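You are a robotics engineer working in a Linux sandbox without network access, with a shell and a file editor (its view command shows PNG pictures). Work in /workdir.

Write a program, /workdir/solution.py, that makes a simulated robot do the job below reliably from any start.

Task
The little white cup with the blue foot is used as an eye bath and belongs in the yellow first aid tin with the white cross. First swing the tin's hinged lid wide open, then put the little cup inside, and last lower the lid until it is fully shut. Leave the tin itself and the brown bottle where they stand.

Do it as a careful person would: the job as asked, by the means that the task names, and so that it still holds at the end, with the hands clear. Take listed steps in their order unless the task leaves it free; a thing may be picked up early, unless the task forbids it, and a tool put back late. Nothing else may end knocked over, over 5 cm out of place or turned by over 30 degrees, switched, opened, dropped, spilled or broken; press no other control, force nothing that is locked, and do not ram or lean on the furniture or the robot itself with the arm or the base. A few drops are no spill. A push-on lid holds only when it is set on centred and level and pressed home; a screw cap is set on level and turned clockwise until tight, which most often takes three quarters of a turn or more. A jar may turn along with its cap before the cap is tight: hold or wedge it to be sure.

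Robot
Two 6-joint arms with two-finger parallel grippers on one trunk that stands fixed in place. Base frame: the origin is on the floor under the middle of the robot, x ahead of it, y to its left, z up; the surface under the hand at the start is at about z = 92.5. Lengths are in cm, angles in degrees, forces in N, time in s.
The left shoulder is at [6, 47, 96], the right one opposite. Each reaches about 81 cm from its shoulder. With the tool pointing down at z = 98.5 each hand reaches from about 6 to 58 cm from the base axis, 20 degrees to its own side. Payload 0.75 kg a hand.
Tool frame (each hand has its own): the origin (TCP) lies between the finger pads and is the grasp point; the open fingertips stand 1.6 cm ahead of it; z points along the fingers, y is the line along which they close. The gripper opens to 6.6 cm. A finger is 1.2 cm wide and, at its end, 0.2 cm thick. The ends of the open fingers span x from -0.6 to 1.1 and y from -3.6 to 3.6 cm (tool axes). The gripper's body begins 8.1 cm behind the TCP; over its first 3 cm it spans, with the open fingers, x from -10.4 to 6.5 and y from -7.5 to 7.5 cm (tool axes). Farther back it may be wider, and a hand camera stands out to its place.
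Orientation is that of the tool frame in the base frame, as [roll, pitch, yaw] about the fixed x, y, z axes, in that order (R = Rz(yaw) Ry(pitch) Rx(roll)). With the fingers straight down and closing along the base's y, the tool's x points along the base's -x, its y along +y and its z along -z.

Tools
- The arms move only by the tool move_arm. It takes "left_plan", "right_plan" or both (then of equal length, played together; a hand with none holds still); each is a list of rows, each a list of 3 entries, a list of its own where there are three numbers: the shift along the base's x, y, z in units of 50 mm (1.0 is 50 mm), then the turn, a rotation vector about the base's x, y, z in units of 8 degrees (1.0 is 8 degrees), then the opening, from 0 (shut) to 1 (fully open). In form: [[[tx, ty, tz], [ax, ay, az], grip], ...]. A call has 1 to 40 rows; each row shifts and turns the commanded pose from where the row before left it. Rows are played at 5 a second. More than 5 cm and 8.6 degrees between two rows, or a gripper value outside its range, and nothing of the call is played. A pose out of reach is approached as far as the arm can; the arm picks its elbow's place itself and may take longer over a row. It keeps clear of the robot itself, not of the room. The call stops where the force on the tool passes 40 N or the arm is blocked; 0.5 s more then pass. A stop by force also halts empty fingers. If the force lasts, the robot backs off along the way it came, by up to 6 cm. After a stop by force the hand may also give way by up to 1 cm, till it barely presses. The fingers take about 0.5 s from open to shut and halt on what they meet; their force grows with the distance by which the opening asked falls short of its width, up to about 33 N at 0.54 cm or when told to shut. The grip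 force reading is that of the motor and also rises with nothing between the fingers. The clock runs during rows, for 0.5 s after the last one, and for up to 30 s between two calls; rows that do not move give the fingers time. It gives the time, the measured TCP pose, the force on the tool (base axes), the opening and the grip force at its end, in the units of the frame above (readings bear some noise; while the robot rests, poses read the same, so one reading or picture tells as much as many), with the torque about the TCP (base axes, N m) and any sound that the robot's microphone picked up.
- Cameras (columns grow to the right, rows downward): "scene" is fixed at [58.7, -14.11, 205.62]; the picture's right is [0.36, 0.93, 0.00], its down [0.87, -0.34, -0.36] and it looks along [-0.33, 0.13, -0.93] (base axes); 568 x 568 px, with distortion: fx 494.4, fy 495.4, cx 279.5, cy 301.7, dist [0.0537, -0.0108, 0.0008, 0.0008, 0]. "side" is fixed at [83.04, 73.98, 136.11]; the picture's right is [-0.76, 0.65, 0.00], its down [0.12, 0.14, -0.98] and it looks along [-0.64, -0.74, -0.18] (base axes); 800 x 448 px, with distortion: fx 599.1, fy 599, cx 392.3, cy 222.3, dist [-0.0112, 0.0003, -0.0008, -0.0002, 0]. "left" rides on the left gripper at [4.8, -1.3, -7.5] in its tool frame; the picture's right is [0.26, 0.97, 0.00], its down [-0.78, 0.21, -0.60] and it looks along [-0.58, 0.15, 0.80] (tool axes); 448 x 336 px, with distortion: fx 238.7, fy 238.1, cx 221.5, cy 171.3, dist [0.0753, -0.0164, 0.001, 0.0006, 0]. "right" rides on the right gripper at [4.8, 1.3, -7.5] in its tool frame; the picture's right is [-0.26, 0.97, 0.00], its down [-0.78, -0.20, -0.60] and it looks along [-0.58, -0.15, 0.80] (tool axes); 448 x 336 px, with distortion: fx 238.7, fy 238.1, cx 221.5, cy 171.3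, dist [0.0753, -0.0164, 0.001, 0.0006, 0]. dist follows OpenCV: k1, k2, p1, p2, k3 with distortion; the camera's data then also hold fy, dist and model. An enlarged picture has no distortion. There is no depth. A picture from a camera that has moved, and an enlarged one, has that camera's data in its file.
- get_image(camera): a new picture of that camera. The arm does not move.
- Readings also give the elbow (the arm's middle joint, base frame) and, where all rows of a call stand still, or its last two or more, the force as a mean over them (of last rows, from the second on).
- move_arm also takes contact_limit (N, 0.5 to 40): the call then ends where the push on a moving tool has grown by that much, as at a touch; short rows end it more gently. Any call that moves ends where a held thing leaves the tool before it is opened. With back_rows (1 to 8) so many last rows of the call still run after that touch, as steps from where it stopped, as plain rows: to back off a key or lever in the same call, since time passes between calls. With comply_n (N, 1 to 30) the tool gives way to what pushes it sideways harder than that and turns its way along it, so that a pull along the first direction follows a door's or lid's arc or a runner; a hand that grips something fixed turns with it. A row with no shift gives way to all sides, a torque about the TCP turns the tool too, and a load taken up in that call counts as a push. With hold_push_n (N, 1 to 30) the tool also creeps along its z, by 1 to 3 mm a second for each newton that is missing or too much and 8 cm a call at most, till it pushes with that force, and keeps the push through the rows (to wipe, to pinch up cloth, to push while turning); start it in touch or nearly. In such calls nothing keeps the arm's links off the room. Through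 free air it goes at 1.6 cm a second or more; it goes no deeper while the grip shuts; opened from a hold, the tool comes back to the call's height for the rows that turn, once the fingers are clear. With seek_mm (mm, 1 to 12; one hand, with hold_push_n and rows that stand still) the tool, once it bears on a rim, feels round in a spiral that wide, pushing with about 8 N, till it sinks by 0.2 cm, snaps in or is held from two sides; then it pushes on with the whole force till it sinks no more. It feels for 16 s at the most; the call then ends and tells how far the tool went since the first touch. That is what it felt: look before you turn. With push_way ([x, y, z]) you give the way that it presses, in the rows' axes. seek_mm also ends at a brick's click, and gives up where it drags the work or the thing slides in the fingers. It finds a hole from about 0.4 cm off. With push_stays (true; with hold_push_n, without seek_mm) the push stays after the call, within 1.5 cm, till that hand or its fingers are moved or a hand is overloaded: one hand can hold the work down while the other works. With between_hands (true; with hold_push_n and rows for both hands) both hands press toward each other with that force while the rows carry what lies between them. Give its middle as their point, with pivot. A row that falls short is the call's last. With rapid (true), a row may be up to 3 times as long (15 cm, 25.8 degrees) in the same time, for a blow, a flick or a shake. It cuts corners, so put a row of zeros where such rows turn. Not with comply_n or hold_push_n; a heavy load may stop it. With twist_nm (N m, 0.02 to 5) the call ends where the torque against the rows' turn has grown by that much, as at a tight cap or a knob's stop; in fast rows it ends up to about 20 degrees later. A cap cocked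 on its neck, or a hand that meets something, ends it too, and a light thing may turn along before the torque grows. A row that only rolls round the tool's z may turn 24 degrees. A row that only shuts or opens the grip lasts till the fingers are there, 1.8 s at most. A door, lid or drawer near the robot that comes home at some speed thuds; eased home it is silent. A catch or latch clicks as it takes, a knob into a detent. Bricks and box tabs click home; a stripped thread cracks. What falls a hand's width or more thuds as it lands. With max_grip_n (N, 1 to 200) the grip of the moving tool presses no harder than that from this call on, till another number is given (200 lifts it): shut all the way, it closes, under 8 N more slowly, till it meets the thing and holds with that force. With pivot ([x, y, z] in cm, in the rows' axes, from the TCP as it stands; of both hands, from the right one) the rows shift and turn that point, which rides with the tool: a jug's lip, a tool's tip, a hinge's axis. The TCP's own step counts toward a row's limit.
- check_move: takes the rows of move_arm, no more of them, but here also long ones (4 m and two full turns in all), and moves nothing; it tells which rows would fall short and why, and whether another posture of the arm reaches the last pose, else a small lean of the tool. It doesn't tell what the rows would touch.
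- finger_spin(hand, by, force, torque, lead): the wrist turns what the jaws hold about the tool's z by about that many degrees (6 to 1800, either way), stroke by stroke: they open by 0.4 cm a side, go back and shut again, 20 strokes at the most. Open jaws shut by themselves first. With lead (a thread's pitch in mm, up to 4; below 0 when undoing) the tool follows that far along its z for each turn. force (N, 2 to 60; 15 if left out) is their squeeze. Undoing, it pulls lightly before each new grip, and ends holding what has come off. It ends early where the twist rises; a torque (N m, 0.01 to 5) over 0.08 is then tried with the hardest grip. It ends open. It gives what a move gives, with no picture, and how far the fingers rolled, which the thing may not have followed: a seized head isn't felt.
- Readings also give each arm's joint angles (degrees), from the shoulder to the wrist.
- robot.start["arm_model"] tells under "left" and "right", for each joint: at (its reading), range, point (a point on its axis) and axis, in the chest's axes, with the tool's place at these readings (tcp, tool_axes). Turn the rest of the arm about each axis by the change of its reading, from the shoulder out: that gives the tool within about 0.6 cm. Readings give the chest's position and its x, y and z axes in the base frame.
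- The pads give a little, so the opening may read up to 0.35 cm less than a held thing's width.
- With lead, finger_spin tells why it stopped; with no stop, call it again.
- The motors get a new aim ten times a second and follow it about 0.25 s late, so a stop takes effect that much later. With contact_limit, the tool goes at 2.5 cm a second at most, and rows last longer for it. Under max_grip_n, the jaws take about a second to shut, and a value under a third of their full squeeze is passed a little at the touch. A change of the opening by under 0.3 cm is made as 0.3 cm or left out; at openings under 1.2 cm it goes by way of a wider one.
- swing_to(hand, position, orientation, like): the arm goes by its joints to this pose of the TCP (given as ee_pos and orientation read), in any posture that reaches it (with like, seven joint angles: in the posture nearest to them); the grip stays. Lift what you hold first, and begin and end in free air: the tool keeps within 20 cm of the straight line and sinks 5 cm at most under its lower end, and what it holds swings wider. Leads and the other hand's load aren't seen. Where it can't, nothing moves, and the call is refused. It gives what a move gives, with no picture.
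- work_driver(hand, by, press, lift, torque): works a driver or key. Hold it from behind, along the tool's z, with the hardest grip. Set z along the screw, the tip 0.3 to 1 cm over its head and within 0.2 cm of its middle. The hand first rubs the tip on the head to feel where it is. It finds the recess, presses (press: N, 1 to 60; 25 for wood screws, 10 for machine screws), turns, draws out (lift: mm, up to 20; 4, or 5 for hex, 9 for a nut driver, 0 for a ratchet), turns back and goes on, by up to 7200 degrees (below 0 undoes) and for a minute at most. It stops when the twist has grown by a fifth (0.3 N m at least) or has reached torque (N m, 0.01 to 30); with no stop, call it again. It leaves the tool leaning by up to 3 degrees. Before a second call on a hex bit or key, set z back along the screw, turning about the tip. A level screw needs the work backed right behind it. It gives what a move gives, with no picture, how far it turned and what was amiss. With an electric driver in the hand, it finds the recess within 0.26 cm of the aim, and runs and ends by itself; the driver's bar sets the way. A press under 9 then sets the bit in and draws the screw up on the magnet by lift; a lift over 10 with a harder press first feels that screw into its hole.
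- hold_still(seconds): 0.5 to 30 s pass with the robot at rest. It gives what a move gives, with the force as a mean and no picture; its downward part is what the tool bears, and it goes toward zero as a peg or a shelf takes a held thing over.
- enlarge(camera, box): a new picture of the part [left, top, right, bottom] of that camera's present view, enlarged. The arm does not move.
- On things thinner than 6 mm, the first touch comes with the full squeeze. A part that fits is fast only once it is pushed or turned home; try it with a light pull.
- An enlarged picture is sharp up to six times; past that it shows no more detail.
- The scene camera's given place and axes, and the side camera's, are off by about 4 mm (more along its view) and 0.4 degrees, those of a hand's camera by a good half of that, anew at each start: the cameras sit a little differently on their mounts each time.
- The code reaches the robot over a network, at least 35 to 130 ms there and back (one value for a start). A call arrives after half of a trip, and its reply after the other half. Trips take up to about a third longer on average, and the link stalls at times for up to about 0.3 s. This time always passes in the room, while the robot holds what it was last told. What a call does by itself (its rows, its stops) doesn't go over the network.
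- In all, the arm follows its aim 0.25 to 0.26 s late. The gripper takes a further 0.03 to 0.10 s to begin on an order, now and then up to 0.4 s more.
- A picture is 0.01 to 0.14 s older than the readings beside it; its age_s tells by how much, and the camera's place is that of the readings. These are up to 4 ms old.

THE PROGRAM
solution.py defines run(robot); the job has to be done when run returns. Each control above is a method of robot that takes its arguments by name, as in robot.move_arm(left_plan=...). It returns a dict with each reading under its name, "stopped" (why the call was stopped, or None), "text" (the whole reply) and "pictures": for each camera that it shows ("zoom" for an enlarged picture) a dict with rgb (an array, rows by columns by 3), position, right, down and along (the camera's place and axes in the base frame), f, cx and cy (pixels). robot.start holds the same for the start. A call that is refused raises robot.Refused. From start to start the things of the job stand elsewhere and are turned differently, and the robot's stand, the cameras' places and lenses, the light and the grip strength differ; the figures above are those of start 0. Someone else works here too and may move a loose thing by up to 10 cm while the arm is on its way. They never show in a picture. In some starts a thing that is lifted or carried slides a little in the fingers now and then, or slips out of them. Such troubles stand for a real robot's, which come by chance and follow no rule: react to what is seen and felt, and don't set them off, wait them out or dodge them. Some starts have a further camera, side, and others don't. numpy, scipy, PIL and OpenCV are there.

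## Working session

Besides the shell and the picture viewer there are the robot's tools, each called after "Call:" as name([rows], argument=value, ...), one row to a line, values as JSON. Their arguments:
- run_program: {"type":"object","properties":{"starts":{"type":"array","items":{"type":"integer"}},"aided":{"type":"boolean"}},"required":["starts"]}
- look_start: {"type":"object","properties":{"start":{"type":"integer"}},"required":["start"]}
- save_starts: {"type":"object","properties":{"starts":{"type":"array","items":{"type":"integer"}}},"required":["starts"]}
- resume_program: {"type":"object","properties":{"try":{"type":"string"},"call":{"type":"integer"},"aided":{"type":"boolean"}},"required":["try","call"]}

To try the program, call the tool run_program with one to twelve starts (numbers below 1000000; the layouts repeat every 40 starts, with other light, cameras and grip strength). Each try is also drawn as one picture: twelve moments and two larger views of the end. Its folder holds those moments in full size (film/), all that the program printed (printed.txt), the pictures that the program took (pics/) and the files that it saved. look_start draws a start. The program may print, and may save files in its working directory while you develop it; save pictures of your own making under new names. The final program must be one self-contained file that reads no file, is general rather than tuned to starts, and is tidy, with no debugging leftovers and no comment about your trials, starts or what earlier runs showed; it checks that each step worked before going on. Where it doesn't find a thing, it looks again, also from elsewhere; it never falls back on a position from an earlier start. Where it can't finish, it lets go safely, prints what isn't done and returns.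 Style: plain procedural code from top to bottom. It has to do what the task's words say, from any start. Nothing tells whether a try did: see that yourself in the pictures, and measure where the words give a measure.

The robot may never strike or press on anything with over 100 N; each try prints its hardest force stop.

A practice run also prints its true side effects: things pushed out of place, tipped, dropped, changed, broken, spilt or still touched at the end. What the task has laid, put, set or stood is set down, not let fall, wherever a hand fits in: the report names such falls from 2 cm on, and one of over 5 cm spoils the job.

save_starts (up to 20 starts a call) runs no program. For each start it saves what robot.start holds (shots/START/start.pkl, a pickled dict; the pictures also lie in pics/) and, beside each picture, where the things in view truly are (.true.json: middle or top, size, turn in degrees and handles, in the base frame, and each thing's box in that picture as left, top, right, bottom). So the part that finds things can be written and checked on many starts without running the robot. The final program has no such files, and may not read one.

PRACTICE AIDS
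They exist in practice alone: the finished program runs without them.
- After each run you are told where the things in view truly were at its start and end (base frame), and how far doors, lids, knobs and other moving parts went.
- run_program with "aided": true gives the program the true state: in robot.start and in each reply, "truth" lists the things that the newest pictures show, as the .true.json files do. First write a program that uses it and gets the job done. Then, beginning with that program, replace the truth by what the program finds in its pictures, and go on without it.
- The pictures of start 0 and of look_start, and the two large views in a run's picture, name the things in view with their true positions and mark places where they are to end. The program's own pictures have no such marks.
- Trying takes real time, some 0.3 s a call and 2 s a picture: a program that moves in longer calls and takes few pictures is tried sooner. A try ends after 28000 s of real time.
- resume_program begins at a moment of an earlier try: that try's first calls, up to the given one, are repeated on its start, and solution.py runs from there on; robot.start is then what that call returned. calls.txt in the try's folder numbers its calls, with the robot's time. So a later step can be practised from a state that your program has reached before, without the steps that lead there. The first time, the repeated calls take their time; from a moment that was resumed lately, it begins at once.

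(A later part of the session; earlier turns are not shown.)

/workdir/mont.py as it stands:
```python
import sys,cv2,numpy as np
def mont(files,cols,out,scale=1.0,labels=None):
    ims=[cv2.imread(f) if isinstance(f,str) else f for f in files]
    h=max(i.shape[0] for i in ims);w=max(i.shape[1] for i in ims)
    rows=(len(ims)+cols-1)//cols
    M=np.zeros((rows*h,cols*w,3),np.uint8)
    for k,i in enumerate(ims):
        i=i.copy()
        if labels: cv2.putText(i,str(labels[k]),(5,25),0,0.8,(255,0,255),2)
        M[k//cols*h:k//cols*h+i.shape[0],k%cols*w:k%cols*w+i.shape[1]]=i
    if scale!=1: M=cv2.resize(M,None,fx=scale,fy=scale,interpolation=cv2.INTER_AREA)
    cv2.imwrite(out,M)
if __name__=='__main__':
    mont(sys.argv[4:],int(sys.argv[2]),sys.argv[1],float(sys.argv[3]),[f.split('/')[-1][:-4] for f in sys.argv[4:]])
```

```bash
cd /workdir && cat parts/h_job.py; cat dev_tail.py; cat p.sh build.sh
```

```text
# ---------------------------------------------------------------- the job

def tin_corners(room):
    return from_tin(room["tin"], np.vstack([grid(*BODY.T), swung(grid(*LID.T), room["lid"])[4:]]))


def open_lid(rig, room):
    """Hook the lower fingertip under the lid's lip and take it round the hinge."""
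    hand, places, axes, lids = plan_opening(room, rig["cameras"])
    come_near(rig, room, hand, places[0], axes[0], tin_corners(room))
    check_tin(rig, room, hand)
    creep(rig, hand, places[:2], axes[:2], 2.5, 0.6)
    check_tin(rig, room, hand)
    creep(rig, hand, places[2:3], axes[2:3], 0.5, 0.25)
    check_tin(rig, room, hand)
    room["lid touched"] = True
    creep(rig, hand, places[3:7], axes[3:7], 0.5, 0.2)
    room["lid"] = lids[6]
    check_tin(rig, room, hand, [lids[0], lids[6]])
    if room["lid"] < lids[6] - 8:
        room["depth"] = min(room["depth"] + 0.25, 0.75)
        raise Unfinished("the fingertip missed the lid's lip")
    for place, tool_axes, room["lid"] in zip(places[7:], axes[7:], lids[7:]):
        creep(rig, hand, [place], tool_axes, 1.2, 0.5)
    withdraw(rig, room)


def pick_cup(rig, room):
    """Take the cup by its bowl and lift it; gives the hand and the seats that it is meant for."""
    hand, grip, spin, seats = plan_carrying(room)
    places, axes = picking_path(room["cup"], grip, spin)
    come_near(rig, room, hand, places[0], axes, np.vstack(cup_parts(*cup_frame(room["cup"])))[::12])
    check_cup(rig, room, hand)
    creep(rig, hand, places[:2], axes, 2.0, 0.4)
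    check_cup(rig, room, hand)
    creep(rig, hand, places[2:3], axes, 1.0, 0.25)
    check_cup(rig, room, hand)
    creep(rig, hand, places[2:3], axes, 1.0, 0.25)
    if set_gap(rig, hand, 0.0) < LEAST_HELD:
        set_gap(rig, hand, FULL_GAP)
        raise Unfinished("the fingers missed the cup")
    rig["grips"][hand], room["cup"], room["cup carried"] = grip, None, True
    creep(rig, hand, places[3:], axes, 2.5, 1.0)
    look(rig, hand)
    withdraw(rig, room)
    return hand, seats


def lowering_poses(rig, hand, path, planned_grip):
    """The hand's poses for the cup's path, as the cup sits in the fingers by now."""
    grip = rig["grips"][hand]
    if length(grip[0] - planned_grip[0]) > 1.0 or length(turn_between(grip[1], planned_grip[1])) > 10:
        raise Unfinished("the cup has shifted in the fingers")
    return hand_path(*path, grip)


def set_cup_down(rig, room, hand, seats):
    """Lower the cup onto the best of the seats, let go and leave the way the hand came."""
    grip = rig["grips"][hand]
    cost, _, seat, path = plan_lowering(room, hand, [part[None] for part in grip], np.zeros(1), seats)
    if cost > TOO_RISKY:
        raise Unfinished("the cup can't be set down safely")
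    in_tin = seat[0][2] > COUNTER + 5
    places, axes = hand_path(*path, grip)
    come_near(rig, room, hand, places[0], axes[0], tin_corners(room))
    if in_tin:
        check_tin(rig, room, hand)
    else:
        sight_tin(rig, room, hand, look(rig, hand))
    for k in (0, 2):
        places, axes = lowering_poses(rig, hand, path, grip)
        creep(rig, hand, places[max(k - 1, 0):k + 1], axes[max(k - 1, 0):k + 1], 1.5, 0.45)
        sight_tin(rig, room, hand, look(rig, hand))
    places, axes = lowering_poses(rig, hand, path, grip)
    if in_tin:
        creep(rig, hand, places[3:], axes[3:], 0.8, 0.25)
    else:
        creep(rig, hand, places[3:4], axes[3:4], 1.5, 0.45)
        touch_down(rig, hand)
        room["cup"] = np.r_[seat[0][:2], 0, 0]
    set_gap(rig, hand, LOOSE_GAP if in_tin else FULL_GAP)
    creep(rig, hand, places[3:0:-1], axes[3:0:-1], 1.0, 0.5)
    withdraw(rig, room)


def carry_cup(rig, room):
    hand = holder(rig)
    if hand is None:
        set_cup_down(rig, room, *pick_cup(rig, room))
    else:
        set_cup_down(rig, room, hand, tin_seats(room) + [(*cup_frame(np.r_[spot, 0, 0]), 12.0) for spot in room["free spots"]])


def shut_lid(rig, room):
    """Push the lid round its hinge with the shut fingers, ease it home and press it lightly."""
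    hand, places, axes, lids = plan_shutting(room)
    come_near(rig, room, hand, places[0], axes[0], tin_corners(room))
    check_tin(rig, room, hand)
    set_gap(rig, hand, 0.0)
    creep(rig, hand, places[:1], axes[:1], 2.5, 0.6)
    sight_tin(rig, room, hand, look(rig, hand))
    for place, tool_axes, room["lid"] in zip(places[1:-1], axes[1:-1], lids[1:-1]):
        creep(rig, hand, [place], tool_axes, 1.5 if room["lid"] > 12 else 0.35, 0.5)
    touch_down(rig, hand)
    creep(rig, hand, places[-1:], axes[-1:], 2.5, 1.0)
    withdraw(rig, room)


def steps_left(rig, room):
    """The steps that are still to do, in their order."""
    steps = [(open_lid, "opening the lid"), (carry_cup, "putting the cup into the tin"), (shut_lid, "shutting the lid")]
    if room["cup inside"]:
        return steps[2:] if room["lid"] > SHUT_ENOUGH else []
    return steps[1:] if room["lid"] > OPEN_ENOUGH or holder(rig) else steps


def attempt(action, rig, room):
    """Run an action, and tell whether it got through."""
    try:
        action(rig, room)
    except (Unfinished, rig["robot"].Refused) as trouble:
        print("Trouble:", trouble)
        return False
    return True


def let_go(rig, room):
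    """Stand a cup that is still in the hand on the counter."""
    if holder(rig) and len(room["free spots"]):
        set_cup_down(rig, room, holder(rig), [(*cup_frame(np.r_[spot, 0, 0]), 0.0) for spot in room["free spots"]])


def run(robot):
    start = robot.start
    rig = {"robot": robot, "reading": start, "at work": None,
           "gaps": dict.fromkeys(HANDS, FULL_GAP), "grips": dict.fromkeys(HANDS), "errors": dict.fromkeys(HANDS, np.zeros(6)),
           "cameras": {hand: camera_mount(start, hand) for hand in HANDS},
           "mount errors": {hand: mount_error(start, hand) for hand in HANDS}}
    room = {"tin": None, "front known": False, "lid": 0.0, "lid touched": False, "depth": 0.0, "bottle": None,
            "cup": None, "cup carried": False, "cup inside": False, "not the cup": [],
            "clutter": BACK_OF_COUNTER - MAP_CORNER[0] - np.indices(MAP_SIZE, np.float32)[0], "free spots": []}
    steps = steps_left(rig, room)
    for _ in range(MOST_ROUNDS):
        if attempt(survey, rig, room):
            steps = steps_left(rig, room)
            if not steps:
                break
            attempt(steps[0][0], rig, room)
        attempt(withdraw, rig, room)
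    for action in (let_go, withdraw, park):
        attempt(action, rig, room)
    print("Not done: " + ", ".join(name for _, name in steps) if steps else "The cup is in the tin and the lid is shut.")


# ======================= development logging (not in the final program)
import functools, pickle, traceback, time as _time
np.set_printoptions(suppress=True, precision=2, linewidth=200)
class _Dbg(list):
    def append(self, x):
        list.append(self, x)
        if isinstance(x, tuple) and x[0] in ("inside", "heights"): print("   ", *x)
DBG = _Dbg()
LOG = {"n": 0, "truth": {}, "moves": [], "fits": [], "calls": 0, "last": None}
_make_view = make_view
def make_view(picture):
    view = _make_view(picture); view["pic"] = picture
    return view
def SHOW(view, model, numbers, share, count, cov, name):
    pic = view["pic"]; rgb = pic["rgb"]
    if pic.get("dist") is not None:
        rgb = cv2.undistort(rgb, np.array([[pic["f"], 0, pic["cx"]], [0, pic["fy"], pic["cy"]], [0, 0, 1]]), np.array(pic["dist"]))
    im = np.ascontiguousarray(rgb[:, :, ::-1]); per = []
    for parts, m, h in model(numbers):
        a, b, t, n = outline(view, parts); c = pixels(view, np.vstack(parts))[0]; sp = c[a] * (1 - t) + c[b] * t
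        o, pk, vis = edge_offsets(m, h, sp, n, 4)
        per.append(f"{np.sum(vis & (abs(o) < 1.5) & (pk > .095))}/{vis.sum()}")
        for p, oo, k, v in zip(sp, o, pk, vis):
            if np.abs(p).max() < 2000:
                col = (128, 128, 128) if not v else (0, 255, 0) if abs(oo) < 1.5 and k > .095 else (255, 0, 255)
                cv2.circle(im, tuple((p * 8).astype(int).tolist()), 8, col, -1, cv2.LINE_AA, 3)
    LOG["n"] += 1
    cv2.imwrite(f"fit{LOG['n']:02d}_{name}.png", im)
    print(f"  FIT {LOG['n']} {name} {np.asarray(numbers)} share {share:.2f} {' '.join(per)} sd {np.sqrt(np.diag(cov)).round(1)} #{LOG['calls']}")
class _Robot:
    def __init__(self, robot): self.r = robot; self.start = robot.start; self.Refused = robot.Refused; LOG["last"] = {k: v for k, v in robot.start.items() if k not in ("pictures", "truth")}
    def __getattr__(self, name):
        def call(**kw):
            LOG["calls"] += 1
            out = getattr(self.r, name)(**kw)
            for t in out.get("truth") or []:
                key = t["name"]
                if "lid" in key: val, tol = (t["now"],), [20 if 16 < t["now"] < 85 else 1.5]
                elif key == "egg cup": val, tol = (*t["centre"], t.get("tilt") or 0), [1.5, 1.5, 1.5, 8]
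                elif key in ("first aid tin", "medicine bottle"): val, tol = (*t["centre"], t.get("tilt") or 0, t["yaw"] if "tin" in key else 0), [.25, .25, .15, .9, 1.5]
                else: continue
                old = LOG["truth"].get(key)
                if old is None or (np.abs(np.subtract(old, val)) > (tol if name == "move_arm" and "creep" in _STACK else 0.05)).any():
                    print("    TRUE", key, val, f"#{LOG['calls']}"); LOG["truth"][key] = val
            if name == "move_arm":
                LOG["last"] = {k: v for k, v in out.items() if k not in ("pictures", "truth")}
                LOG["moves"].append((kw, dict(LOG["last"], truth=out.get("truth"), call=LOG["calls"])))
                extra = [l for l in out["text"].split("\n") if l and not l.startswith(("time", "left_", "right_", "chest", "left joints allow", "right joints allow", "stops so far"))]
                if extra or out["stopped"]: print("    NOTE", out["time"], out["stopped"], " / ".join(extra)[:300], f"#{LOG['calls']}")
                LOG["time"] = out.get("time")
            if name in ("get_image", "enlarge"):
                LOG["fits"].append(dict({k: v for k, v in out.items() if k != "text"}, reading=LOG["last"], call=LOG["calls"]))
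            return out
        return call
_STACK = []
def _trace(name):
    f = globals()[name]
    def g(*a, **k):
        n0 = len(LOG["moves"]); d0 = len(DBG); t0 = _time.process_time(); _STACK.append(name)
        try: out = f(*a, **k)
        except Unfinished as e:
            print(f"{name} RAISED {e} t={LOG.get('time')} #{LOG['calls']}", DBG[d0:] if name.startswith("plan") else ""); raise
        finally: _STACK.pop()
        txt = ""
        if name in ("plan_opening", "plan_shutting"): txt = f"cost {DBG[-1]:.1f} {min(DBG[d0:-1], key=lambda d: d[-2])}"
        if name == "plan_look": txt = f"cost {DBG[-1]:.1f} {out[0]} {out[1]} {_hpr(out[2])}"
        if name == "plan_carrying": txt = f"cost {DBG[-1]:.1f} {out[0]} grip {_hpr(out[1][1])} spin {out[2]} seats {len(out[3])} {out[3][0][0]}"
        if name == "plan_lowering":
            if "plan_carrying" in _STACK: return out
            txt = f"cost {out[0]:.1f} {DBG[-1]} foot {out[3][0][-1]}"
        if name == "plan_staging": txt = f"offset {out - a[3]} room {clearance(a[0], np.vstack([placed(a[5], out, a[4]), arm_balls(a[1], out, a[4])]), a[0]['lid'])[0]:.1f}"
        if name == "creep":
            ax = np.broadcast_to(a[3], (len(a[2]), 3, 3))[-1]; off = off_by(a[0], a[1], *reading_for(a[0], a[1], a[2][-1], ax))
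            txt = f"off {off:.2f} at {a[2][-1]} {_hpr(ax)}"
            if len(a[2]) == 1 and a[4] < 1.6 and a[5] == 0.5 and off < 0.5: return out
        if name == "travel": txt = f"{a[2]} off {off_by(a[0], a[2], a[3], a[4]):.2f} at {a[3]} {_hpr(a[4])}"
        if name == "set_gap": txt = f"{out}"
        if name == "survey": r = a[1]; txt = f"tin {r['tin']} lid {r['lid']:.1f} cup {r['cup']} inside {r['cup inside']} bottle {r['bottle']} spots {len(r['free spots'])}"
        print(f"{'' if name in _TOP else ' '}{name} t={LOG.get('time')} #{LOG['calls']} +{len(LOG['moves']) - n0} cpu {_time.process_time() - t0:.0f} {txt}")
        return out
    globals()[name] = g
def _hpr(A):
    z = A[:, 2]; h = np.degrees(np.arctan2(z[1], z[0])); p = np.degrees(np.arcsin(np.clip(-z[2], -1, 1)))
    M = aim(h, p, 0).T @ A
    return f"hpr({h:.0f},{p:.0f},{np.degrees(np.arctan2(M[1, 0], M[0, 0])):.0f})"
_TOP = "survey open_lid pick_cup set_cup_down shut_lid".split()
for _n in list(globals()):
    if _n in _TOP + "creep travel set_gap".split() or _n.startswith("plan_") and _n != "plan_travel": _trace(_n)
_run = run
def run(robot):
    try: _run(_Robot(robot))
    except Exception: print(traceback.format_exc()[-1200:])
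    pickle.dump({k: LOG[k] for k in ("moves", "fits")}, open("log.pkl", "wb"))
#!/bin/bash
# p.sh run [from to]
grep -v -e "None stops so far" -e '^ plan_staging' runs/$1/printed.txt | sed -e 's/np.float64//g; s/array//g; s/ cpu [0-9]*//; s/(the readings are.*//; s/  */ /g' | cut -c1-170 | sed -n "${2:-1},${3:-\$}p"
#!/bin/bash
# build.sh dev  -> solution.py with logging;  build.sh -> clean solution.py
cd /workdir
if [ "$1" = dev ]; then cat parts/*.py dev_tail.py > solution.py
else cat parts/*.py | grep -v -e '^ *DBG\.' -e '^ *SHOW(' > solution.py; fi
python3 -c "import ast;ast.parse(open('solution.py').read())" && wc -l solution.py
```

```bash
cd /workdir && ./p.sh 011_start14 | head -120
```

```text
 TRUE first aid tin lid (-0.0,) #1
 TRUE egg cup (62.9, -10.8, 95.1, 0) #1
 TRUE first aid tin (58.8, 12.9, 99.5, 0, 117.0) #1
 FIT 1 find [59.08 12.56 26.83 -0. -0.01 0.02 -0. ] share 0.76 117/155 sd [0.2 0.2 0.4 0. 0.1 0.1 0.1] #1
survey t=None #3 +0 tin [59.08 12.56 26.83] lid 0.0 cup [ 63.3 -11.26 0.36 0. ] inside False bottle [ 71.26 -15.45] spots 79
 plan_opening t=None #3 +0 cost 2.0 ('left', -1, (1.9755446265273908), ([ 7.38, 60.91, 1.79, 16.14]))
 travel t=19.0 #8 +5 left off 0.34 at [ 62.14 32.6 105.09] hpr(-92,2,106)
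 FIT 2 tin [ 0.51 -1.12 -2.03 -0.71 0.3 0.15 -0. ] share 0.71 57/83 51/71 sd [0.7 0.5 0.5 0.3 0.1 0.5 0. ] #9
 TRUE medicine bottle (70.8, -15.0, 101.0, 0, 0) #12
 creep t=23.7 #14 +5 off 0.06 at [ 61.31 24.83 106.29] hpr(-92,2,106)
 FIT 3 tin [ 0.56 -0.47 -2.18 -0.76 0.47 0.03 -0. ] share 0.67 68/91 63/105 sd [0.3 0.4 0.3 0.1 0.1 0.1 0. ] #15
 creep t=28.2 #20 +5 off 0.24 at [ 60.56 23.47 107.26] hpr(-92,2,106)
 FIT 4 tin [ 0.45 -0.21 -2.33 -0.87 0.49 0.07 -0. ] share 0.88 81/101 73/74 sd [0.3 0.4 0.3 0.1 0.1 0.1 0. ] #21
 TRUE first aid tin lid (2.2,) #34
 TRUE first aid tin lid (4.3,) #35
 TRUE first aid tin lid (6.7,) #36
 TRUE first aid tin lid (11.5,) #38
 TRUE first aid tin lid (13.2,) #41
 creep t=48.4 #44 +23 off 0.14 at [ 59.5 22.94 112.37] hpr(-92,2,106)
 TRUE first aid tin lid (13.3,) #45
 TRUE first aid tin (58.6, 12.9, 99.5, 0, 118.0) #45
 FIT 5 tin [ 0.56 -0.33 -2.16 -1.01 0.4 0.06 13.38] share 0.86 74/92 20/20 sd [0.3 0.5 0.5 0.2 0.1 0.1 0.4] #45
 TRUE first aid tin (58.3, 12.8, 99.5, 0, 119.0) #50
 TRUE first aid tin lid (36.3,) #51
 TRUE first aid tin lid (57.6,) #56
 TRUE first aid tin lid (79.6,) #61
 TRUE first aid tin lid (89.2,) #63
 TRUE first aid tin lid (93.5,) #64
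 creep t=74.9 #73 +2 off 0.50 at [ 51.44 25.22 117.82] hpr(-93,2,106)
open_lid t=74.9 #73 +66 
 TRUE first aid tin lid (93.6,) #74
 TRUE first aid tin (58.2, 12.8, 99.5, 0, 119.0) #74
 travel t=84.7 #75 +2 left off 0.21 at [ 30.02 46.95 115.77] hpr(-180,90,-180)
 FIT 6 find [58.64 12.45 29.36 94.72 -0.01 0.03 -0. ] share 0.97 140/143 sd [0.2 0.2 0.3 0.6 0.1 0.1 0.1] #76
survey t=84.7 #77 +2 tin [58.64 12.45 29.36] lid 94.7 cup [ 63.3 -11.26 0.22 0. ] inside False bottle [ 71.23 -15.44] spots 78
 plan_carrying t=84.7 #77 +0 cost 11.6 right grip hpr(180,45,180) spin 190 seats 1 [ 32. -10. 92.5]
 travel t=125.1 #80 +3 right off 0.58 at [ 57.52 -12.25 103.3 ] hpr(10,45,-180)
 FIT 7 cup [ 2.77 2.22 -1.27 -1.07 2.08 0.26] share 0.99 69/70 sd [1. 1.1 2.7 0.5 0.9 0.3] #81
 creep t=129.1 #85 +4 off 0.23 at [ 60.24 -11.81 99.54] hpr(10,45,-180)
 FIT 8 cup [ 3.07 2.5 -1.54 -1.19 2.11 0.11] share 1.00 84/84 sd [0.6 0.5 1.3 0.2 0.4 0.2] #86
 creep t=132.9 #90 +4 off 0.12 at [ 62.68 -11.37 97.06] hpr(10,45,-180)
 FIT 9 cup [ 3.03 2.68 -1.35 -1.26 2.11 0. ] share 1.00 100/100 sd [1.3 1.1 1.4 0.3 0.4 0.3] #91
 creep t=133.9 #92 +1 off 0.19 at [ 62.68 -11.37 97.06] hpr(10,45,-180)
 TRUE egg cup (62.9, -10.7, 95.1, 0) #93
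 set_gap t=135.6 #93 +1 4.29
 TRUE egg cup (62.8, -10.7, 97.5, 1) #95
 TRUE egg cup (62.8, -10.7, 99.1, 1) #96
 creep t=138.5 #96 +3 off 0.99 at [ 62.68 -11.37 102.06] hpr(10,45,-180)
 TRUE egg cup (62.8, -10.7, 99.2, 1) #97
 FIT 10 grip [-0.39 0. -0.12 0.04 -0.08] share 1.00 67/67 sd [3.2 2. 0. 0. 0.1] #97
 TRUE egg cup (61.2, -12.2, 99.4, 1) #98
 TRUE egg cup (59.4, -14.5, 100.0, 1) #99
 TRUE egg cup (57.9, -16.5, 100.1, 1) #100
 TRUE egg cup (56.2, -18.3, 100.4, 1) #101
 TRUE egg cup (54.8, -20.1, 100.9, 1) #102
 TRUE egg cup (53.0, -22.1, 101.1, 1) #103
 TRUE egg cup (51.4, -23.9, 101.3, 0) #104
 creep t=145.9 #104 +7 off 0.26 at [ 51.48 -24.47 102.99] hpr(10,45,179)
pick_cup t=145.9 #104 +23 
 plan_lowering t=145.9 #104 +0 cost 0.4 ('right', (0.35121504338974685), ([ 0.71, 0.41, 181.98, -0.01, 0.03, 0.01, 0. , 0. , 0.15, 0. , 0.01])) foot [ 32.01 -10. 92.5 ]
 TRUE egg cup (31.7, -12.0, 103.6, 2) #105
 TRUE egg cup (31.8, -11.1, 102.7, 3) #106
 travel t=158.3 #106 +2 right off 0.22 at [ 31.53 -10.05 105.48] hpr(2,45,180)
 FIT 11 grip [ 7.06 -0.01 -0.15 0.04 -0.07] share 0.88 69/77 sd [0.8 1.1 0. 0. 0. ] #107
 FIT 12 tin [-0.2 1.79 -0.48 0.11 0.06 0.13 94.72] share 1.00 8/8 0/0 sd [2.8 1.9 3.4 1.2 1.2 1. 1.5] #107
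 creep t=161.3 #109 +2 off 0.44 at [ 31.62 -10.09 105.35] hpr(2,38,180)
 TRUE egg cup (32.5, -11.3, 102.2, 4) #110
 FIT 13 grip [-1.11 -0.09 0. -0.04 0.03] share 0.90 69/77 sd [0.9 1.4 0. 0. 0. ] #110
 FIT 14 tin [ 2.38 3.13 -2.23 0.1 0.05 0.12 94.72] share 1.00 25/25 0/0 sd [1.7 1.4 3. 1.2 1.2 1. 1.5] #110
 TRUE egg cup (33.3, -11.4, 100.4, 6) #113
 creep t=166.4 #114 +4 off 0.11 at [ 31.62 -10.05 101.14] hpr(2,39,-180)
 TRUE egg cup (33.3, -11.3, 99.2, 6) #115
 FIT 15 grip [-0.07 -0.31 0.02 -0. 0.09] share 0.88 68/77 sd [0.9 1.4 0. 0. 0. ] #115
 FIT 16 tin [ 2.45 2.95 -2.21 0.08 0.05 0.09 94.72] share 1.00 10/10 0/0 sd [0.8 0.6 1. 0.4 0.4 0.4 1.5] #115
 TRUE egg cup (33.3, -11.6, 97.4, 6) #117
 creep t=168.5 #117 +2 off 0.13 at [ 31.61 -10.05 99.1 ] hpr(2,39,-180)
 TRUE egg cup (33.3, -11.7, 97.1, 6) #118
 TRUE egg cup (33.3, -11.6, 96.9, 6) #119
 TRUE egg cup (33.3, -11.6, 96.7, 6) #120
 TRUE egg cup (33.4, -11.7, 96.4, 6) #121
 TRUE egg cup (33.4, -11.8, 96.1, 6) #122
 TRUE egg cup (33.4, -11.7, 95.8, 6) #123
 TRUE egg cup (33.4, -11.8, 95.6, 6) #124
 TRUE egg cup (33.4, -11.8, 95.3, 6) #125
 TRUE egg cup (33.5, -11.8, 95.3, 5) #127
 TRUE egg cup (33.5, -11.8, 95.2, 4) #128
 TRUE egg cup (33.6, -11.8, 95.2, 3) #129
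 TRUE egg cup (33.6, -11.8, 95.1, 1) #130
 heights [99.82 99.5 99.33 99.05 98.75 98.48 98.2 97.93 97.91 97.87 97.83 97.8 97.72]
 TRUE egg cup (33.7, -11.8, 95.1, 0) #132
 set_gap t=182.2 #132 +1 6.61
 creep t=191.8 #143 +11 off 0.13 at [ 31.61 -10.05 103.35] hpr(2,39,-180)
 creep t=193.6 #144 +1 off 0.18 at [ 31.65 -9.98 103.84] hpr(2,39,-180)
set_cup_down t=193.6 #144 +37 
 travel t=205.9 #147 +3 right off 0.63 at [ 30.07 -47.02 115.8 ] hpr(-166,90,-166)
 FIT 17 find [58.64 12.46 29.34 94.72 -0.01 0.02 -0. ] share 0.99 141/143 sd [0.2 0.2 0.3 0.6 0.1 0.1 0.1] #148
 inside 0.2025
survey t=205.9 #150 +3 tin [58.64 12.46 29.34] lid 94.7 cup [ 33.98 -12.18 0.14 0. ] inside False bottle [ 71.24 -15.45] spots 70
 plan_carrying t=205.9 #150 +0 cost 5.5 left grip hpr(0,50,0) spin 280 seats 3 [62.07 6.35 99.9 ]
 travel t=228.4 #152 +2 left off 0.18 at [ 32.61 -6.02 103.28] hpr(-80,50,0)
 FIT 18 cup [ 0.58 -0.33 -0.18 -0.22 0.07 0.33] share 0.84 66/79 sd [1.5 0.7 2.8 0.9 0.6 0.5] #153
 creep t=231.5 #156 +3 off 0.25 at [ 33.55 -9.81 100.18] hpr(-80,50,0)
 FIT 19 cup [ 0.76 -0.22 0.01 -0.3 0.13 0.19] share 0.79 77/98 sd [0.8 0.4 1.5 0.4 0.3 0.2] #157
 creep t=235.3 #161 +4 off 0.19 at [ 33.95 -12.02 97.5 ] hpr(-80,50,0)
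 FIT 20 cup [ 0.9 -0.14 0.12 -0.35 0.3 0.12] share 0.65 93/143 sd [0.7 0.5 1.5 0.4 0.2 0.2] #162
 creep t=236.4 #163 +1 off 0.17 at [ 33.95 -12.02 97.5 ] hpr(-80,50,0)
 TRUE egg cup (33.6, -11.9, 95.2, 0) #164
 set_gap t=238.0 #164 +1 4.18
 TRUE egg cup (33.5, -11.8, 97.9, 1) #166
 TRUE egg cup (33.8, -11.7, 100.0, 0) #167
 creep t=240.6 #167 +3 off 0.22 at [ 33.95 -12.02 102.5 ] hpr(-80,50,0)
 TRUE egg cup (33.8, -11.7, 100.1, 0) #168
 FIT 21 grip [-0.64 0.31 0.18 -0.01 -0.1 ] share 0.80 88/109 sd [0.9 0.6 0. 0. 0. ] #168
 creep t=242.4 #169 +1 off 0.32 at [ 34.02 -12.18 103.4 ] hpr(-80,50,0)
pick_cup t=242.4 #169 +15 
 plan_lowering t=242.4 #169 +0 cost 5.4 ('left', (5.366744953806303), ([ 0.38, 2.96, -92.23, 3.75, 1.68, 0.21, -0.26, 1.03, -11.31, -0.38, 0.54])) foot [ 55.42 18.29 101.
 TRUE egg cup (50.3, 30.8, 111.9, 10) #170
 TRUE egg cup (50.6, 30.8, 110.2, 8) #171
 travel t=253.7 #171 +2 left off 0.43 at [ 50.33 30.87 112.95] hpr(-90,42,3)
 TRUE egg cup (50.6, 30.9, 110.2, 8) #172
```

View /workdir/runs/011_start14/film.png

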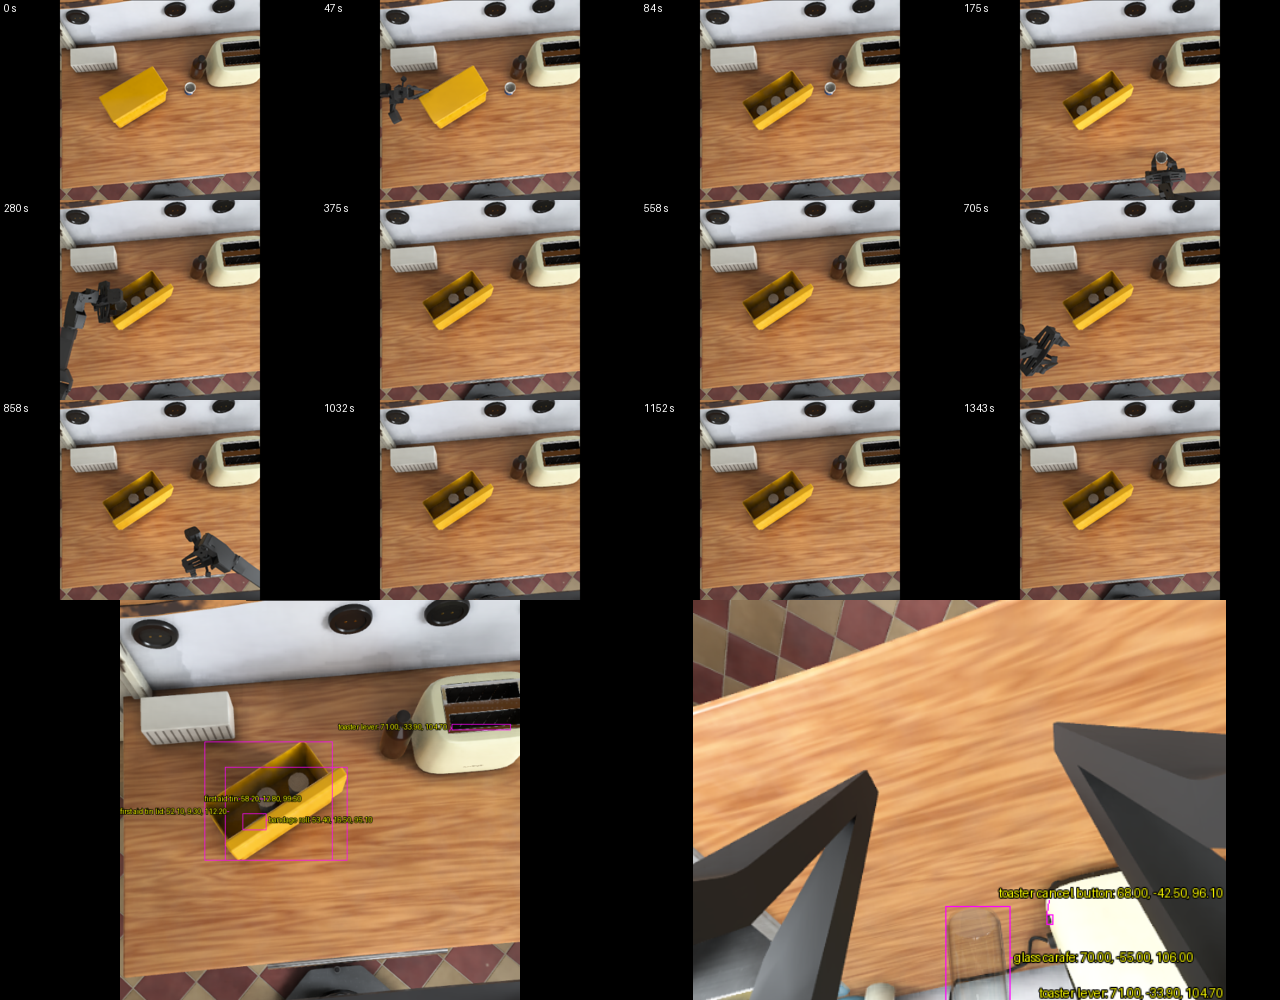

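```bash
cd /workdir && ./p.sh 011_start14 120 185; ls runs/011_start14/*.png | head -50
```

```text
 TRUE egg cup (50.6, 30.9, 110.2, 8) #172
 FIT 22 grip [-0.56 -0.04 0.05 0.01 0.07] share 0.82 89/110 sd [0.6 0.6 0. 0. 0. ] #172
 FIT 23 tin [ 0.5 2.66 -0.1 -0.34 -0.22 0.27 94.65] share 0.72 35/72 1/6 sd [0.7 0.8 0.7 0.5 0.6 0.4 1.4] #172
 TRUE egg cup (51.7, 28.2, 110.5, 8) #174
 TRUE egg cup (52.5, 25.4, 111.2, 9) #176
 TRUE egg cup (54.2, 23.0, 111.5, 9) #178
 TRUE egg cup (53.7, 21.8, 113.3, 10) #182
 TRUE egg cup (55.4, 19.0, 111.9, 9) #185
 creep t=266.2 #185 +13 off 0.20 at [ 54.92 19.42 114.51] hpr(-90,41,3)
 FIT 24 grip [ 0.03 -0.49 0.03 -0.04 -0.07] share 0.81 88/109 sd [0.6 0.5 0. 0. 0. ] #186
 FIT 25 tin [ 0.61 1.31 -0.19 -0.54 -0.08 0.37 93.96] share 0.80 58/67 8/15 sd [0.5 0.5 0.5 0.3 0.3 0.3 1.3] #186
 TRUE egg cup (55.0, 18.6, 108.5, 5) #188
 creep t=272.7 #193 +7 off 0.07 at [ 55.05 18.64 110.22] hpr(-91,47,2)
 TRUE egg cup (54.9, 18.5, 107.9, 4) #194
 FIT 26 grip [ 0.04 0.69 -0.08 -0.02 0.09] share 0.78 86/110 sd [0.6 0.5 0. 0. 0. ] #194
 FIT 27 tin [ 0.71 0.79 -1.03 -0.62 -0.05 0.24 94.31] share 0.70 81/105 16/34 sd [0.4 0.4 0.2 0.2 0.2 0.1 0.8] #194
 TRUE egg cup (55.0, 18.3, 106.1, 2) #196
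 TRUE egg cup (55.0, 18.2, 104.5, 3) #205
 creep t=286.5 #209 +15 off 0.18 at [ 55.2 17.96 106.05] hpr(-90,53,4)
 TRUE egg cup (56.7, 10.1, 95.0, 87) #210
 set_gap t=288.2 #210 +1 5.66
 creep t=297.2 #220 +10 off 0.42 at [ 54.94 19.1 112.42] hpr(-90,44,3)
 creep t=301.8 #224 +4 off 0.20 at [ 51.81 26.16 112.97] hpr(-90,44,3)
set_cup_down t=301.8 #224 +52 
 TRUE egg cup (56.7, 10.1, 95.0, 88) #225
 travel t=309.4 #226 +2 left off 0.33 at [ 30.02 46.95 115.77] hpr(-180,90,-180)
 set_gap t=311.1 #227 +1 6.57
 FIT 28 find [58.65 12.44 29.36 94.77 -0.01 0.03 0. ] share 0.98 140/143 sd [0.2 0.2 0.3 0.6 0.1 0.1 0.1] #228
 inside 0.061273053
 plan_look t=311.1 #229 +0 cost 1.1 left [ 57.3 21.91 120.87] hpr(-60,30,-180)
 travel t=321.4 #231 +2 left off 0.39 at [ 57.3 21.91 120.87] hpr(-60,30,-180)
 FIT 29 tin [ 0.97 0.85 -1.39 -0.91 0.23 0.13 93.73] share 0.57 137/184 18/89 sd [0.4 0.6 0.3 0.3 0.2 0.2 1. ] #232
 inside 0.041322313
 plan_look t=321.4 #232 +0 cost 0.0 right [ 35.76 -23. 123.85] hpr(90,60,135)
 travel t=330.7 #234 +2 left off 0.21 at [ 30.02 46.95 115.77] hpr(-180,90,-180)
 travel t=337.4 #236 +2 right off 0.43 at [ 35.76 -23. 123.85] hpr(90,60,135)
 FIT 30 tin [ 1.24 2.39 -1.33 -0.31 0.03 -0.06 94.77] share 1.00 44/44 0/0 sd [0.9 1.1 0.9 1.1 1.1 1. 1.5] #237
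 plan_look t=337.4 #237 +0 cost 0.0 left [ 35.81 23.03 123.88] hpr(-90,60,-135)
 travel t=345.9 #239 +2 right off 0.26 at [ 30.07 -47.02 115.8 ] hpr(-166,90,-166)
 travel t=352.8 #241 +2 left off 0.11 at [ 35.81 23.03 123.88] hpr(-90,60,-135)
 FIT 31 tin [ 1.32 0.51 -0.3 -0.26 0.16 -0.27 94.76] share 0.94 79/80 0/4 sd [0.7 0.9 0.6 0.8 0.6 0.4 1.5] #242
survey t=352.8 #242 +13 tin [58.65 12.44 29.36] lid 94.8 cup [24.76 10.86 0.67 0. ] inside False bottle [ 71.26 -15.47] spots 78
 plan_carrying t=352.8 #242 +0 cost 5.6 left grip hpr(0,45,0) spin 0 seats 3 [62.08 6.34 99.9 ]
 travel t=375.8 #244 +2 left off 0.09 at [ 17.59 10.75 102.44] hpr(1,45,0)
pick_cup RAISED the cup isn't where it was seen t=375.8 #245 
Trouble: the cup isn't where it was seen
 creep t=378.3 #246 +1 off 0.15 at [ 17.64 10.8 102.52] hpr(1,45,0)
 travel t=386.1 #248 +2 left off 0.10 at [ 30.02 46.95 115.77] hpr(-180,90,-180)
 FIT 32 find [58.65 12.44 29.39 94.77 -0.01 0.02 0. ] share 0.98 140/143 sd [0.2 0.2 0.3 0.7 0.1 0.1 0.1] #249
 inside 0.054729328
 plan_look t=386.1 #250 +0 cost 1.1 left [ 57.3 21.91 120.87] hpr(-60,30,-180)
 travel t=396.1 #252 +2 left off 0.46 at [ 57.3 21.91 120.87] hpr(-60,30,-180)
 FIT 33 tin [ 0.91 1.74 -1.56 -1.35 0.22 0.08 93.31] share 0.61 149/186 18/91 sd [0.5 0.6 0.2 0.3 0.2 0.2 0.9] #253
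 inside 0.04347826
 plan_look t=396.1 #253 +0 cost 0.0 right [ 35.76 -23. 123.85] hpr(90,60,135)
 travel t=405.4 #255 +2 left off 0.27 at [ 30.02 46.95 115.77] hpr(-180,90,-180)
 travel t=412.4 #257 +2 right off 0.29 at [ 35.76 -23. 123.85] hpr(90,60,135)
 FIT 34 tin [ 0.8 1.19 -0.16 -0.13 0.29 0.04 94.77] share 1.00 44/44 0/0 sd [0.9 1.3 1.2 1.1 1.1 1. 1.5] #258
 plan_look t=412.4 #258 +0 cost 0.0 left [ 35.81 23.03 123.88] hpr(-90,60,-135)
 travel t=420.7 #260 +2 right off 0.18 at [ 30.07 -47.02 115.8 ] hpr(-166,90,-166)
 travel t=427.3 #262 +2 left off 0.36 at [ 35.81 23.03 123.88] hpr(-90,60,-135)
 FIT 35 tin [ 1.1 0.4 -0.32 -0.16 -0.05 -0.21 94.72] share 0.93 79/81 1/5 sd [0.7 0.8 0.6 0.8 0.7 0.5 1.5] #263
 plan_look t=427.3 #263 +0 cost 0.2 right [ 37.14 -5.07 122.51] hpr(0,30,-180)
 travel t=435.3 #265 +2 left off 0.16 at [ 30.02 46.95 115.77] hpr(-180,90,-180)
 travel t=448.0 #268 +3 right off 0.64 at [ 37.14 -5.07 122.51] hpr(0,30,-180)
 FIT 36 tin [ 1.45 3.36 -2.48 -1.18 0.24 -0.07 94.75] share 1.00 79/80 0/0 sd [0.4 0.6 0.9 0.5 0.6 0.4 1.3] #269
runs/011_start14/film.png
runs/011_start14/fit01_find.png
runs/011_start14/fit02_tin.png
runs/011_start14/fit03_tin.png
runs/011_start14/fit04_tin.png
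runs/011_start14/fit05_tin.png
runs/011_start14/fit06_find.png
runs/011_start14/fit07_cup.png
runs/011_start14/fit08_cup.png
runs/011_start14/fit09_cup.png
runs/011_start14/fit10_grip.png
runs/011_start14/fit11_grip.png
runs/011_start14/fit12_tin.png
runs/011_start14/fit13_grip.png
runs/011_start14/fit14_tin.png
runs/011_start14/fit15_grip.png
runs/011_start14/fit16_tin.png
runs/011_start14/fit17_find.png
runs/011_start14/fit18_cup.png
runs/011_start14/fit19_cup.png
runs/011_start14/fit20_cup.png
runs/011_start14/fit21_grip.png
runs/011_start14/fit22_grip.png
runs/011_start14/fit23_tin.png
runs/011_start14/fit24_grip.png
runs/011_start14/fit25_tin.png
runs/011_start14/fit26_grip.png
runs/011_start14/fit27_tin.png
runs/011_start14/fit28_find.png
runs/011_start14/fit29_tin.png
runs/011_start14/fit30_tin.png
runs/011_start14/fit31_tin.png
runs/011_start14/fit32_find.png
runs/011_start14/fit33_tin.png
runs/011_start14/fit34_tin.png
runs/011_start14/fit35_tin.png
runs/011_start14/fit36_tin.png
runs/011_start14/fit37_find.png
runs/011_start14/fit38_tin.png
runs/011_start14/fit39_tin.png
runs/011_start14/fit40_tin.png
runs/011_start14/fit41_find.png
runs/011_start14/fit42_tin.png
runs/011_start14/fit43_tin.png
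runs/011_start14/fit44_tin.png
runs/011_start14/fit45_tin.png
runs/011_start14/fit46_tin.png
runs/011_start14/fit47_find.png
runs/011_start14/fit48_tin.png
runs/011_start14/fit49_tin.png
```

```bash
cd /workdir && ls runs/011_start14 | grep -v fit; cat > tr.py <<'EOF'
import pickle, sys, numpy as np
np.set_printoptions(suppress=True, precision=2, linewidth=220)
run, a, b = sys.argv[1], int(sys.argv[2]), int(sys.argv[3]); hand = sys.argv[4]
L = pickle.load(open(f"runs/{run}/log.pkl", "rb"))
for kw, r in L["moves"]:
    if a <= r["call"] <= b:
        rows = kw.get(hand + "_plan") or []
        sh = np.sum([x[0] for x in rows], axis=0) * 5 if rows else 0
        s = f"#{r['call']} cmd {sh} pos {np.array(r[hand+'_ee_pos'])} F {np.array(r[hand+'_force']).round(0)} w {r[hand+'_gripper_width']}"
        for t in r["truth"] or []:
            if t["name"] in ("egg cup", "bandage roll") or (len(sys.argv) > 5 and "tin" in t["name"]):
                s += f" | {t['name'][-4:]} {t['centre']} {t.get('tilt') or ''} {t.get('now', '')} {t['yaw'] if t['name'].endswith('tin') else ''}"
        print(s)
EOF
python3 tr.py 011_start14 193 212 left
```

```text
calls.txt
film
film.png
log.pkl
pics
printed.txt
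solution.py
#193 cmd [ 0.22  0.01 -0.63] pos [ 54.85  18.39 110.72] F [28. -7. 11.] w 4.18 |  cup [54.8, 18.5, 107.9] 4   | roll [54.8, 18.9, 96.4]    | roll [58.2, 12.8, 96.4]    | roll [61.7, 6.7, 96.4]   
#195 cmd [ 0.03 -0.09 -0.71] pos [ 54.83  18.25 110.18] F [14. -4.  4.] w 4.18 |  cup [54.8, 18.4, 107.4] 3   | roll [54.8, 18.9, 96.4]    | roll [58.2, 12.8, 96.4]    | roll [61.7, 6.7, 96.4]   
#196 cmd [ 0.08 -0.05 -0.88] pos [ 55.03  18.1  108.86] F [30. -8. 11.] w 4.18 |  cup [55.0, 18.3, 106.1] 2   | roll [54.8, 18.9, 96.4]    | roll [58.2, 12.8, 96.4]    | roll [61.7, 6.7, 96.4]   
#197 cmd [-0.12  0.1   0.44] pos [ 54.97  18.14 108.74] F [ 31. -10.  10.] w 4.18 |  cup [54.9, 18.3, 106.0] 2   | roll [54.8, 18.9, 96.4]    | roll [58.2, 12.8, 96.4]    | roll [61.7, 6.7, 96.4]   
#198 cmd [-0.06  0.06  0.56] pos [ 54.88  18.14 109.12] F [ -7.   1. -12.] w 4.18 |  cup [54.9, 18.4, 106.4] 2   | roll [54.8, 18.9, 96.4]    | roll [58.2, 12.8, 96.4]    | roll [61.7, 6.7, 96.4]   
#199 cmd [ 0.05 -0.03 -0.53] pos [ 54.93  18.28 108.85] F [ 33. -10.  10.] w 4.18 |  cup [54.9, 18.5, 106.1] 2   | roll [54.8, 18.9, 96.4]    | roll [58.2, 12.8, 96.4]    | roll [61.7, 6.7, 96.4]   
#200 cmd [ 0.   -0.17 -0.26] pos [ 54.77  18.04 108.73] F [32. -9. 12.] w 4.18 |  cup [54.8, 18.3, 106.0] 2   | roll [54.8, 18.9, 96.4]    | roll [58.2, 12.8, 96.4]    | roll [61.7, 6.7, 96.4]   
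#201 cmd [ 0.19 -0.06 -0.86] pos [ 54.83  17.99 107.85] F [30. -9. 10.] w 4.18 |  cup [54.8, 18.3, 105.1] 2   | roll [54.8, 18.9, 96.4]    | roll [58.2, 12.8, 96.4]    | roll [61.7, 6.7, 96.4]   
#202 cmd [ 0.16 -0.14 -0.69] pos [ 54.87  17.9  107.56] F [26. -8. 10.] w 4.18 |  cup [54.9, 18.2, 104.9] 3   | roll [54.8, 18.9, 96.4]    | roll [58.2, 12.8, 96.4]    | roll [61.7, 6.7, 96.4]   
#203 cmd [ 0.12 -0.05 -0.4 ] pos [ 54.8   17.9  107.62] F [-4.  1. -4.] w 4.18 |  cup [54.8, 18.2, 104.9] 3   | roll [54.8, 18.9, 96.4]    | roll [58.2, 12.8, 96.4]    | roll [61.7, 6.7, 96.4]   
#204 cmd [ 0.19 -0.05 -0.46] pos [ 54.88  17.97 107.91] F [-26.  10. -13.] w 4.18 |  cup [54.9, 18.3, 105.2] 3   | roll [54.8, 18.9, 96.4]    | roll [58.2, 12.8, 96.4]    | roll [61.7, 6.7, 96.4]   
#205 cmd [ 0.11 -0.12 -0.75] pos [ 55.01  17.91 107.2 ] F [-23.   8.  -8.] w 4.18 |  cup [55.0, 18.2, 104.5] 3   | roll [54.8, 18.9, 96.4]    | roll [58.2, 12.8, 96.4]    | roll [61.7, 6.7, 96.4]   
#206 cmd [ 0.01 -0.18 -0.76] pos [ 55.1   17.74 106.95] F [4. 0. 6.] w 4.18 |  cup [55.1, 18.1, 104.3] 3   | roll [54.8, 18.9, 96.4]    | roll [58.2, 12.8, 96.4]    | roll [61.7, 6.7, 96.4]   
#207 cmd [-0.08 -0.01 -0.51] pos [ 55.02  17.72 106.08] F [11. -2.  8.] w 4.18 |  cup [55.0, 18.1, 103.4] 3   | roll [54.8, 18.9, 96.4]    | roll [58.2, 12.8, 96.4]    | roll [61.7, 6.7, 96.4]   
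#208 cmd [-0.    0.01  0.36] pos [ 54.99  17.68 106.06] F [-3.  1. -0.] w 4.18 |  cup [55.0, 18.1, 103.4] 3   | roll [54.8, 18.9, 96.4]    | roll [58.2, 12.8, 96.4]    | roll [61.7, 6.7, 96.4]   
#209 cmd [0.03 0.05 0.38] pos [ 54.88  17.65 106.42] F [-6.  2. -0.] w 4.18 |  cup [54.9, 18.0, 103.7] 3   | roll [54.8, 18.9, 96.4]    | roll [58.2, 12.8, 96.4]    | roll [61.7, 6.7, 96.4]   
#210 cmd [0. 0. 0.] pos [ 54.92  17.62 106.44] F [-11.   4.  -4.] w 5.66 |  cup [56.7, 10.1, 95.0] 87   | roll [53.4, 16.5, 95.1]    | roll [59.4, 13.8, 96.4]    | roll [62.1, 6.9, 96.4]   
#211 cmd [0.01 0.16 0.72] pos [ 54.96  17.7  106.78] F [-22.   6. -11.] w 5.66 |  cup [56.7, 10.1, 95.0] 88   | roll [53.4, 16.5, 95.1]    | roll [59.4, 13.7, 96.4]    | roll [62.1, 6.9, 96.4]   
#212 cmd [-0.03  0.25  1.09] pos [ 54.97  17.89 108.06] F [-26.   7. -12.] w 5.66 |  cup [56.7, 10.1, 95.0] 88   | roll [53.4, 16.5, 95.1]    | roll [59.4, 13.7, 96.4]    | roll [62.1, 6.9, 96.4]   
```

```bash
cd /workdir && python3 mont.py /tmp/m.png 2 1.5 runs/011_start14/fit25_tin.png runs/011_start14/fit27_tin.png runs/011_start14/fit26_grip.png runs/011_start14/fit29_tin.png
```

```text
(no output)
```

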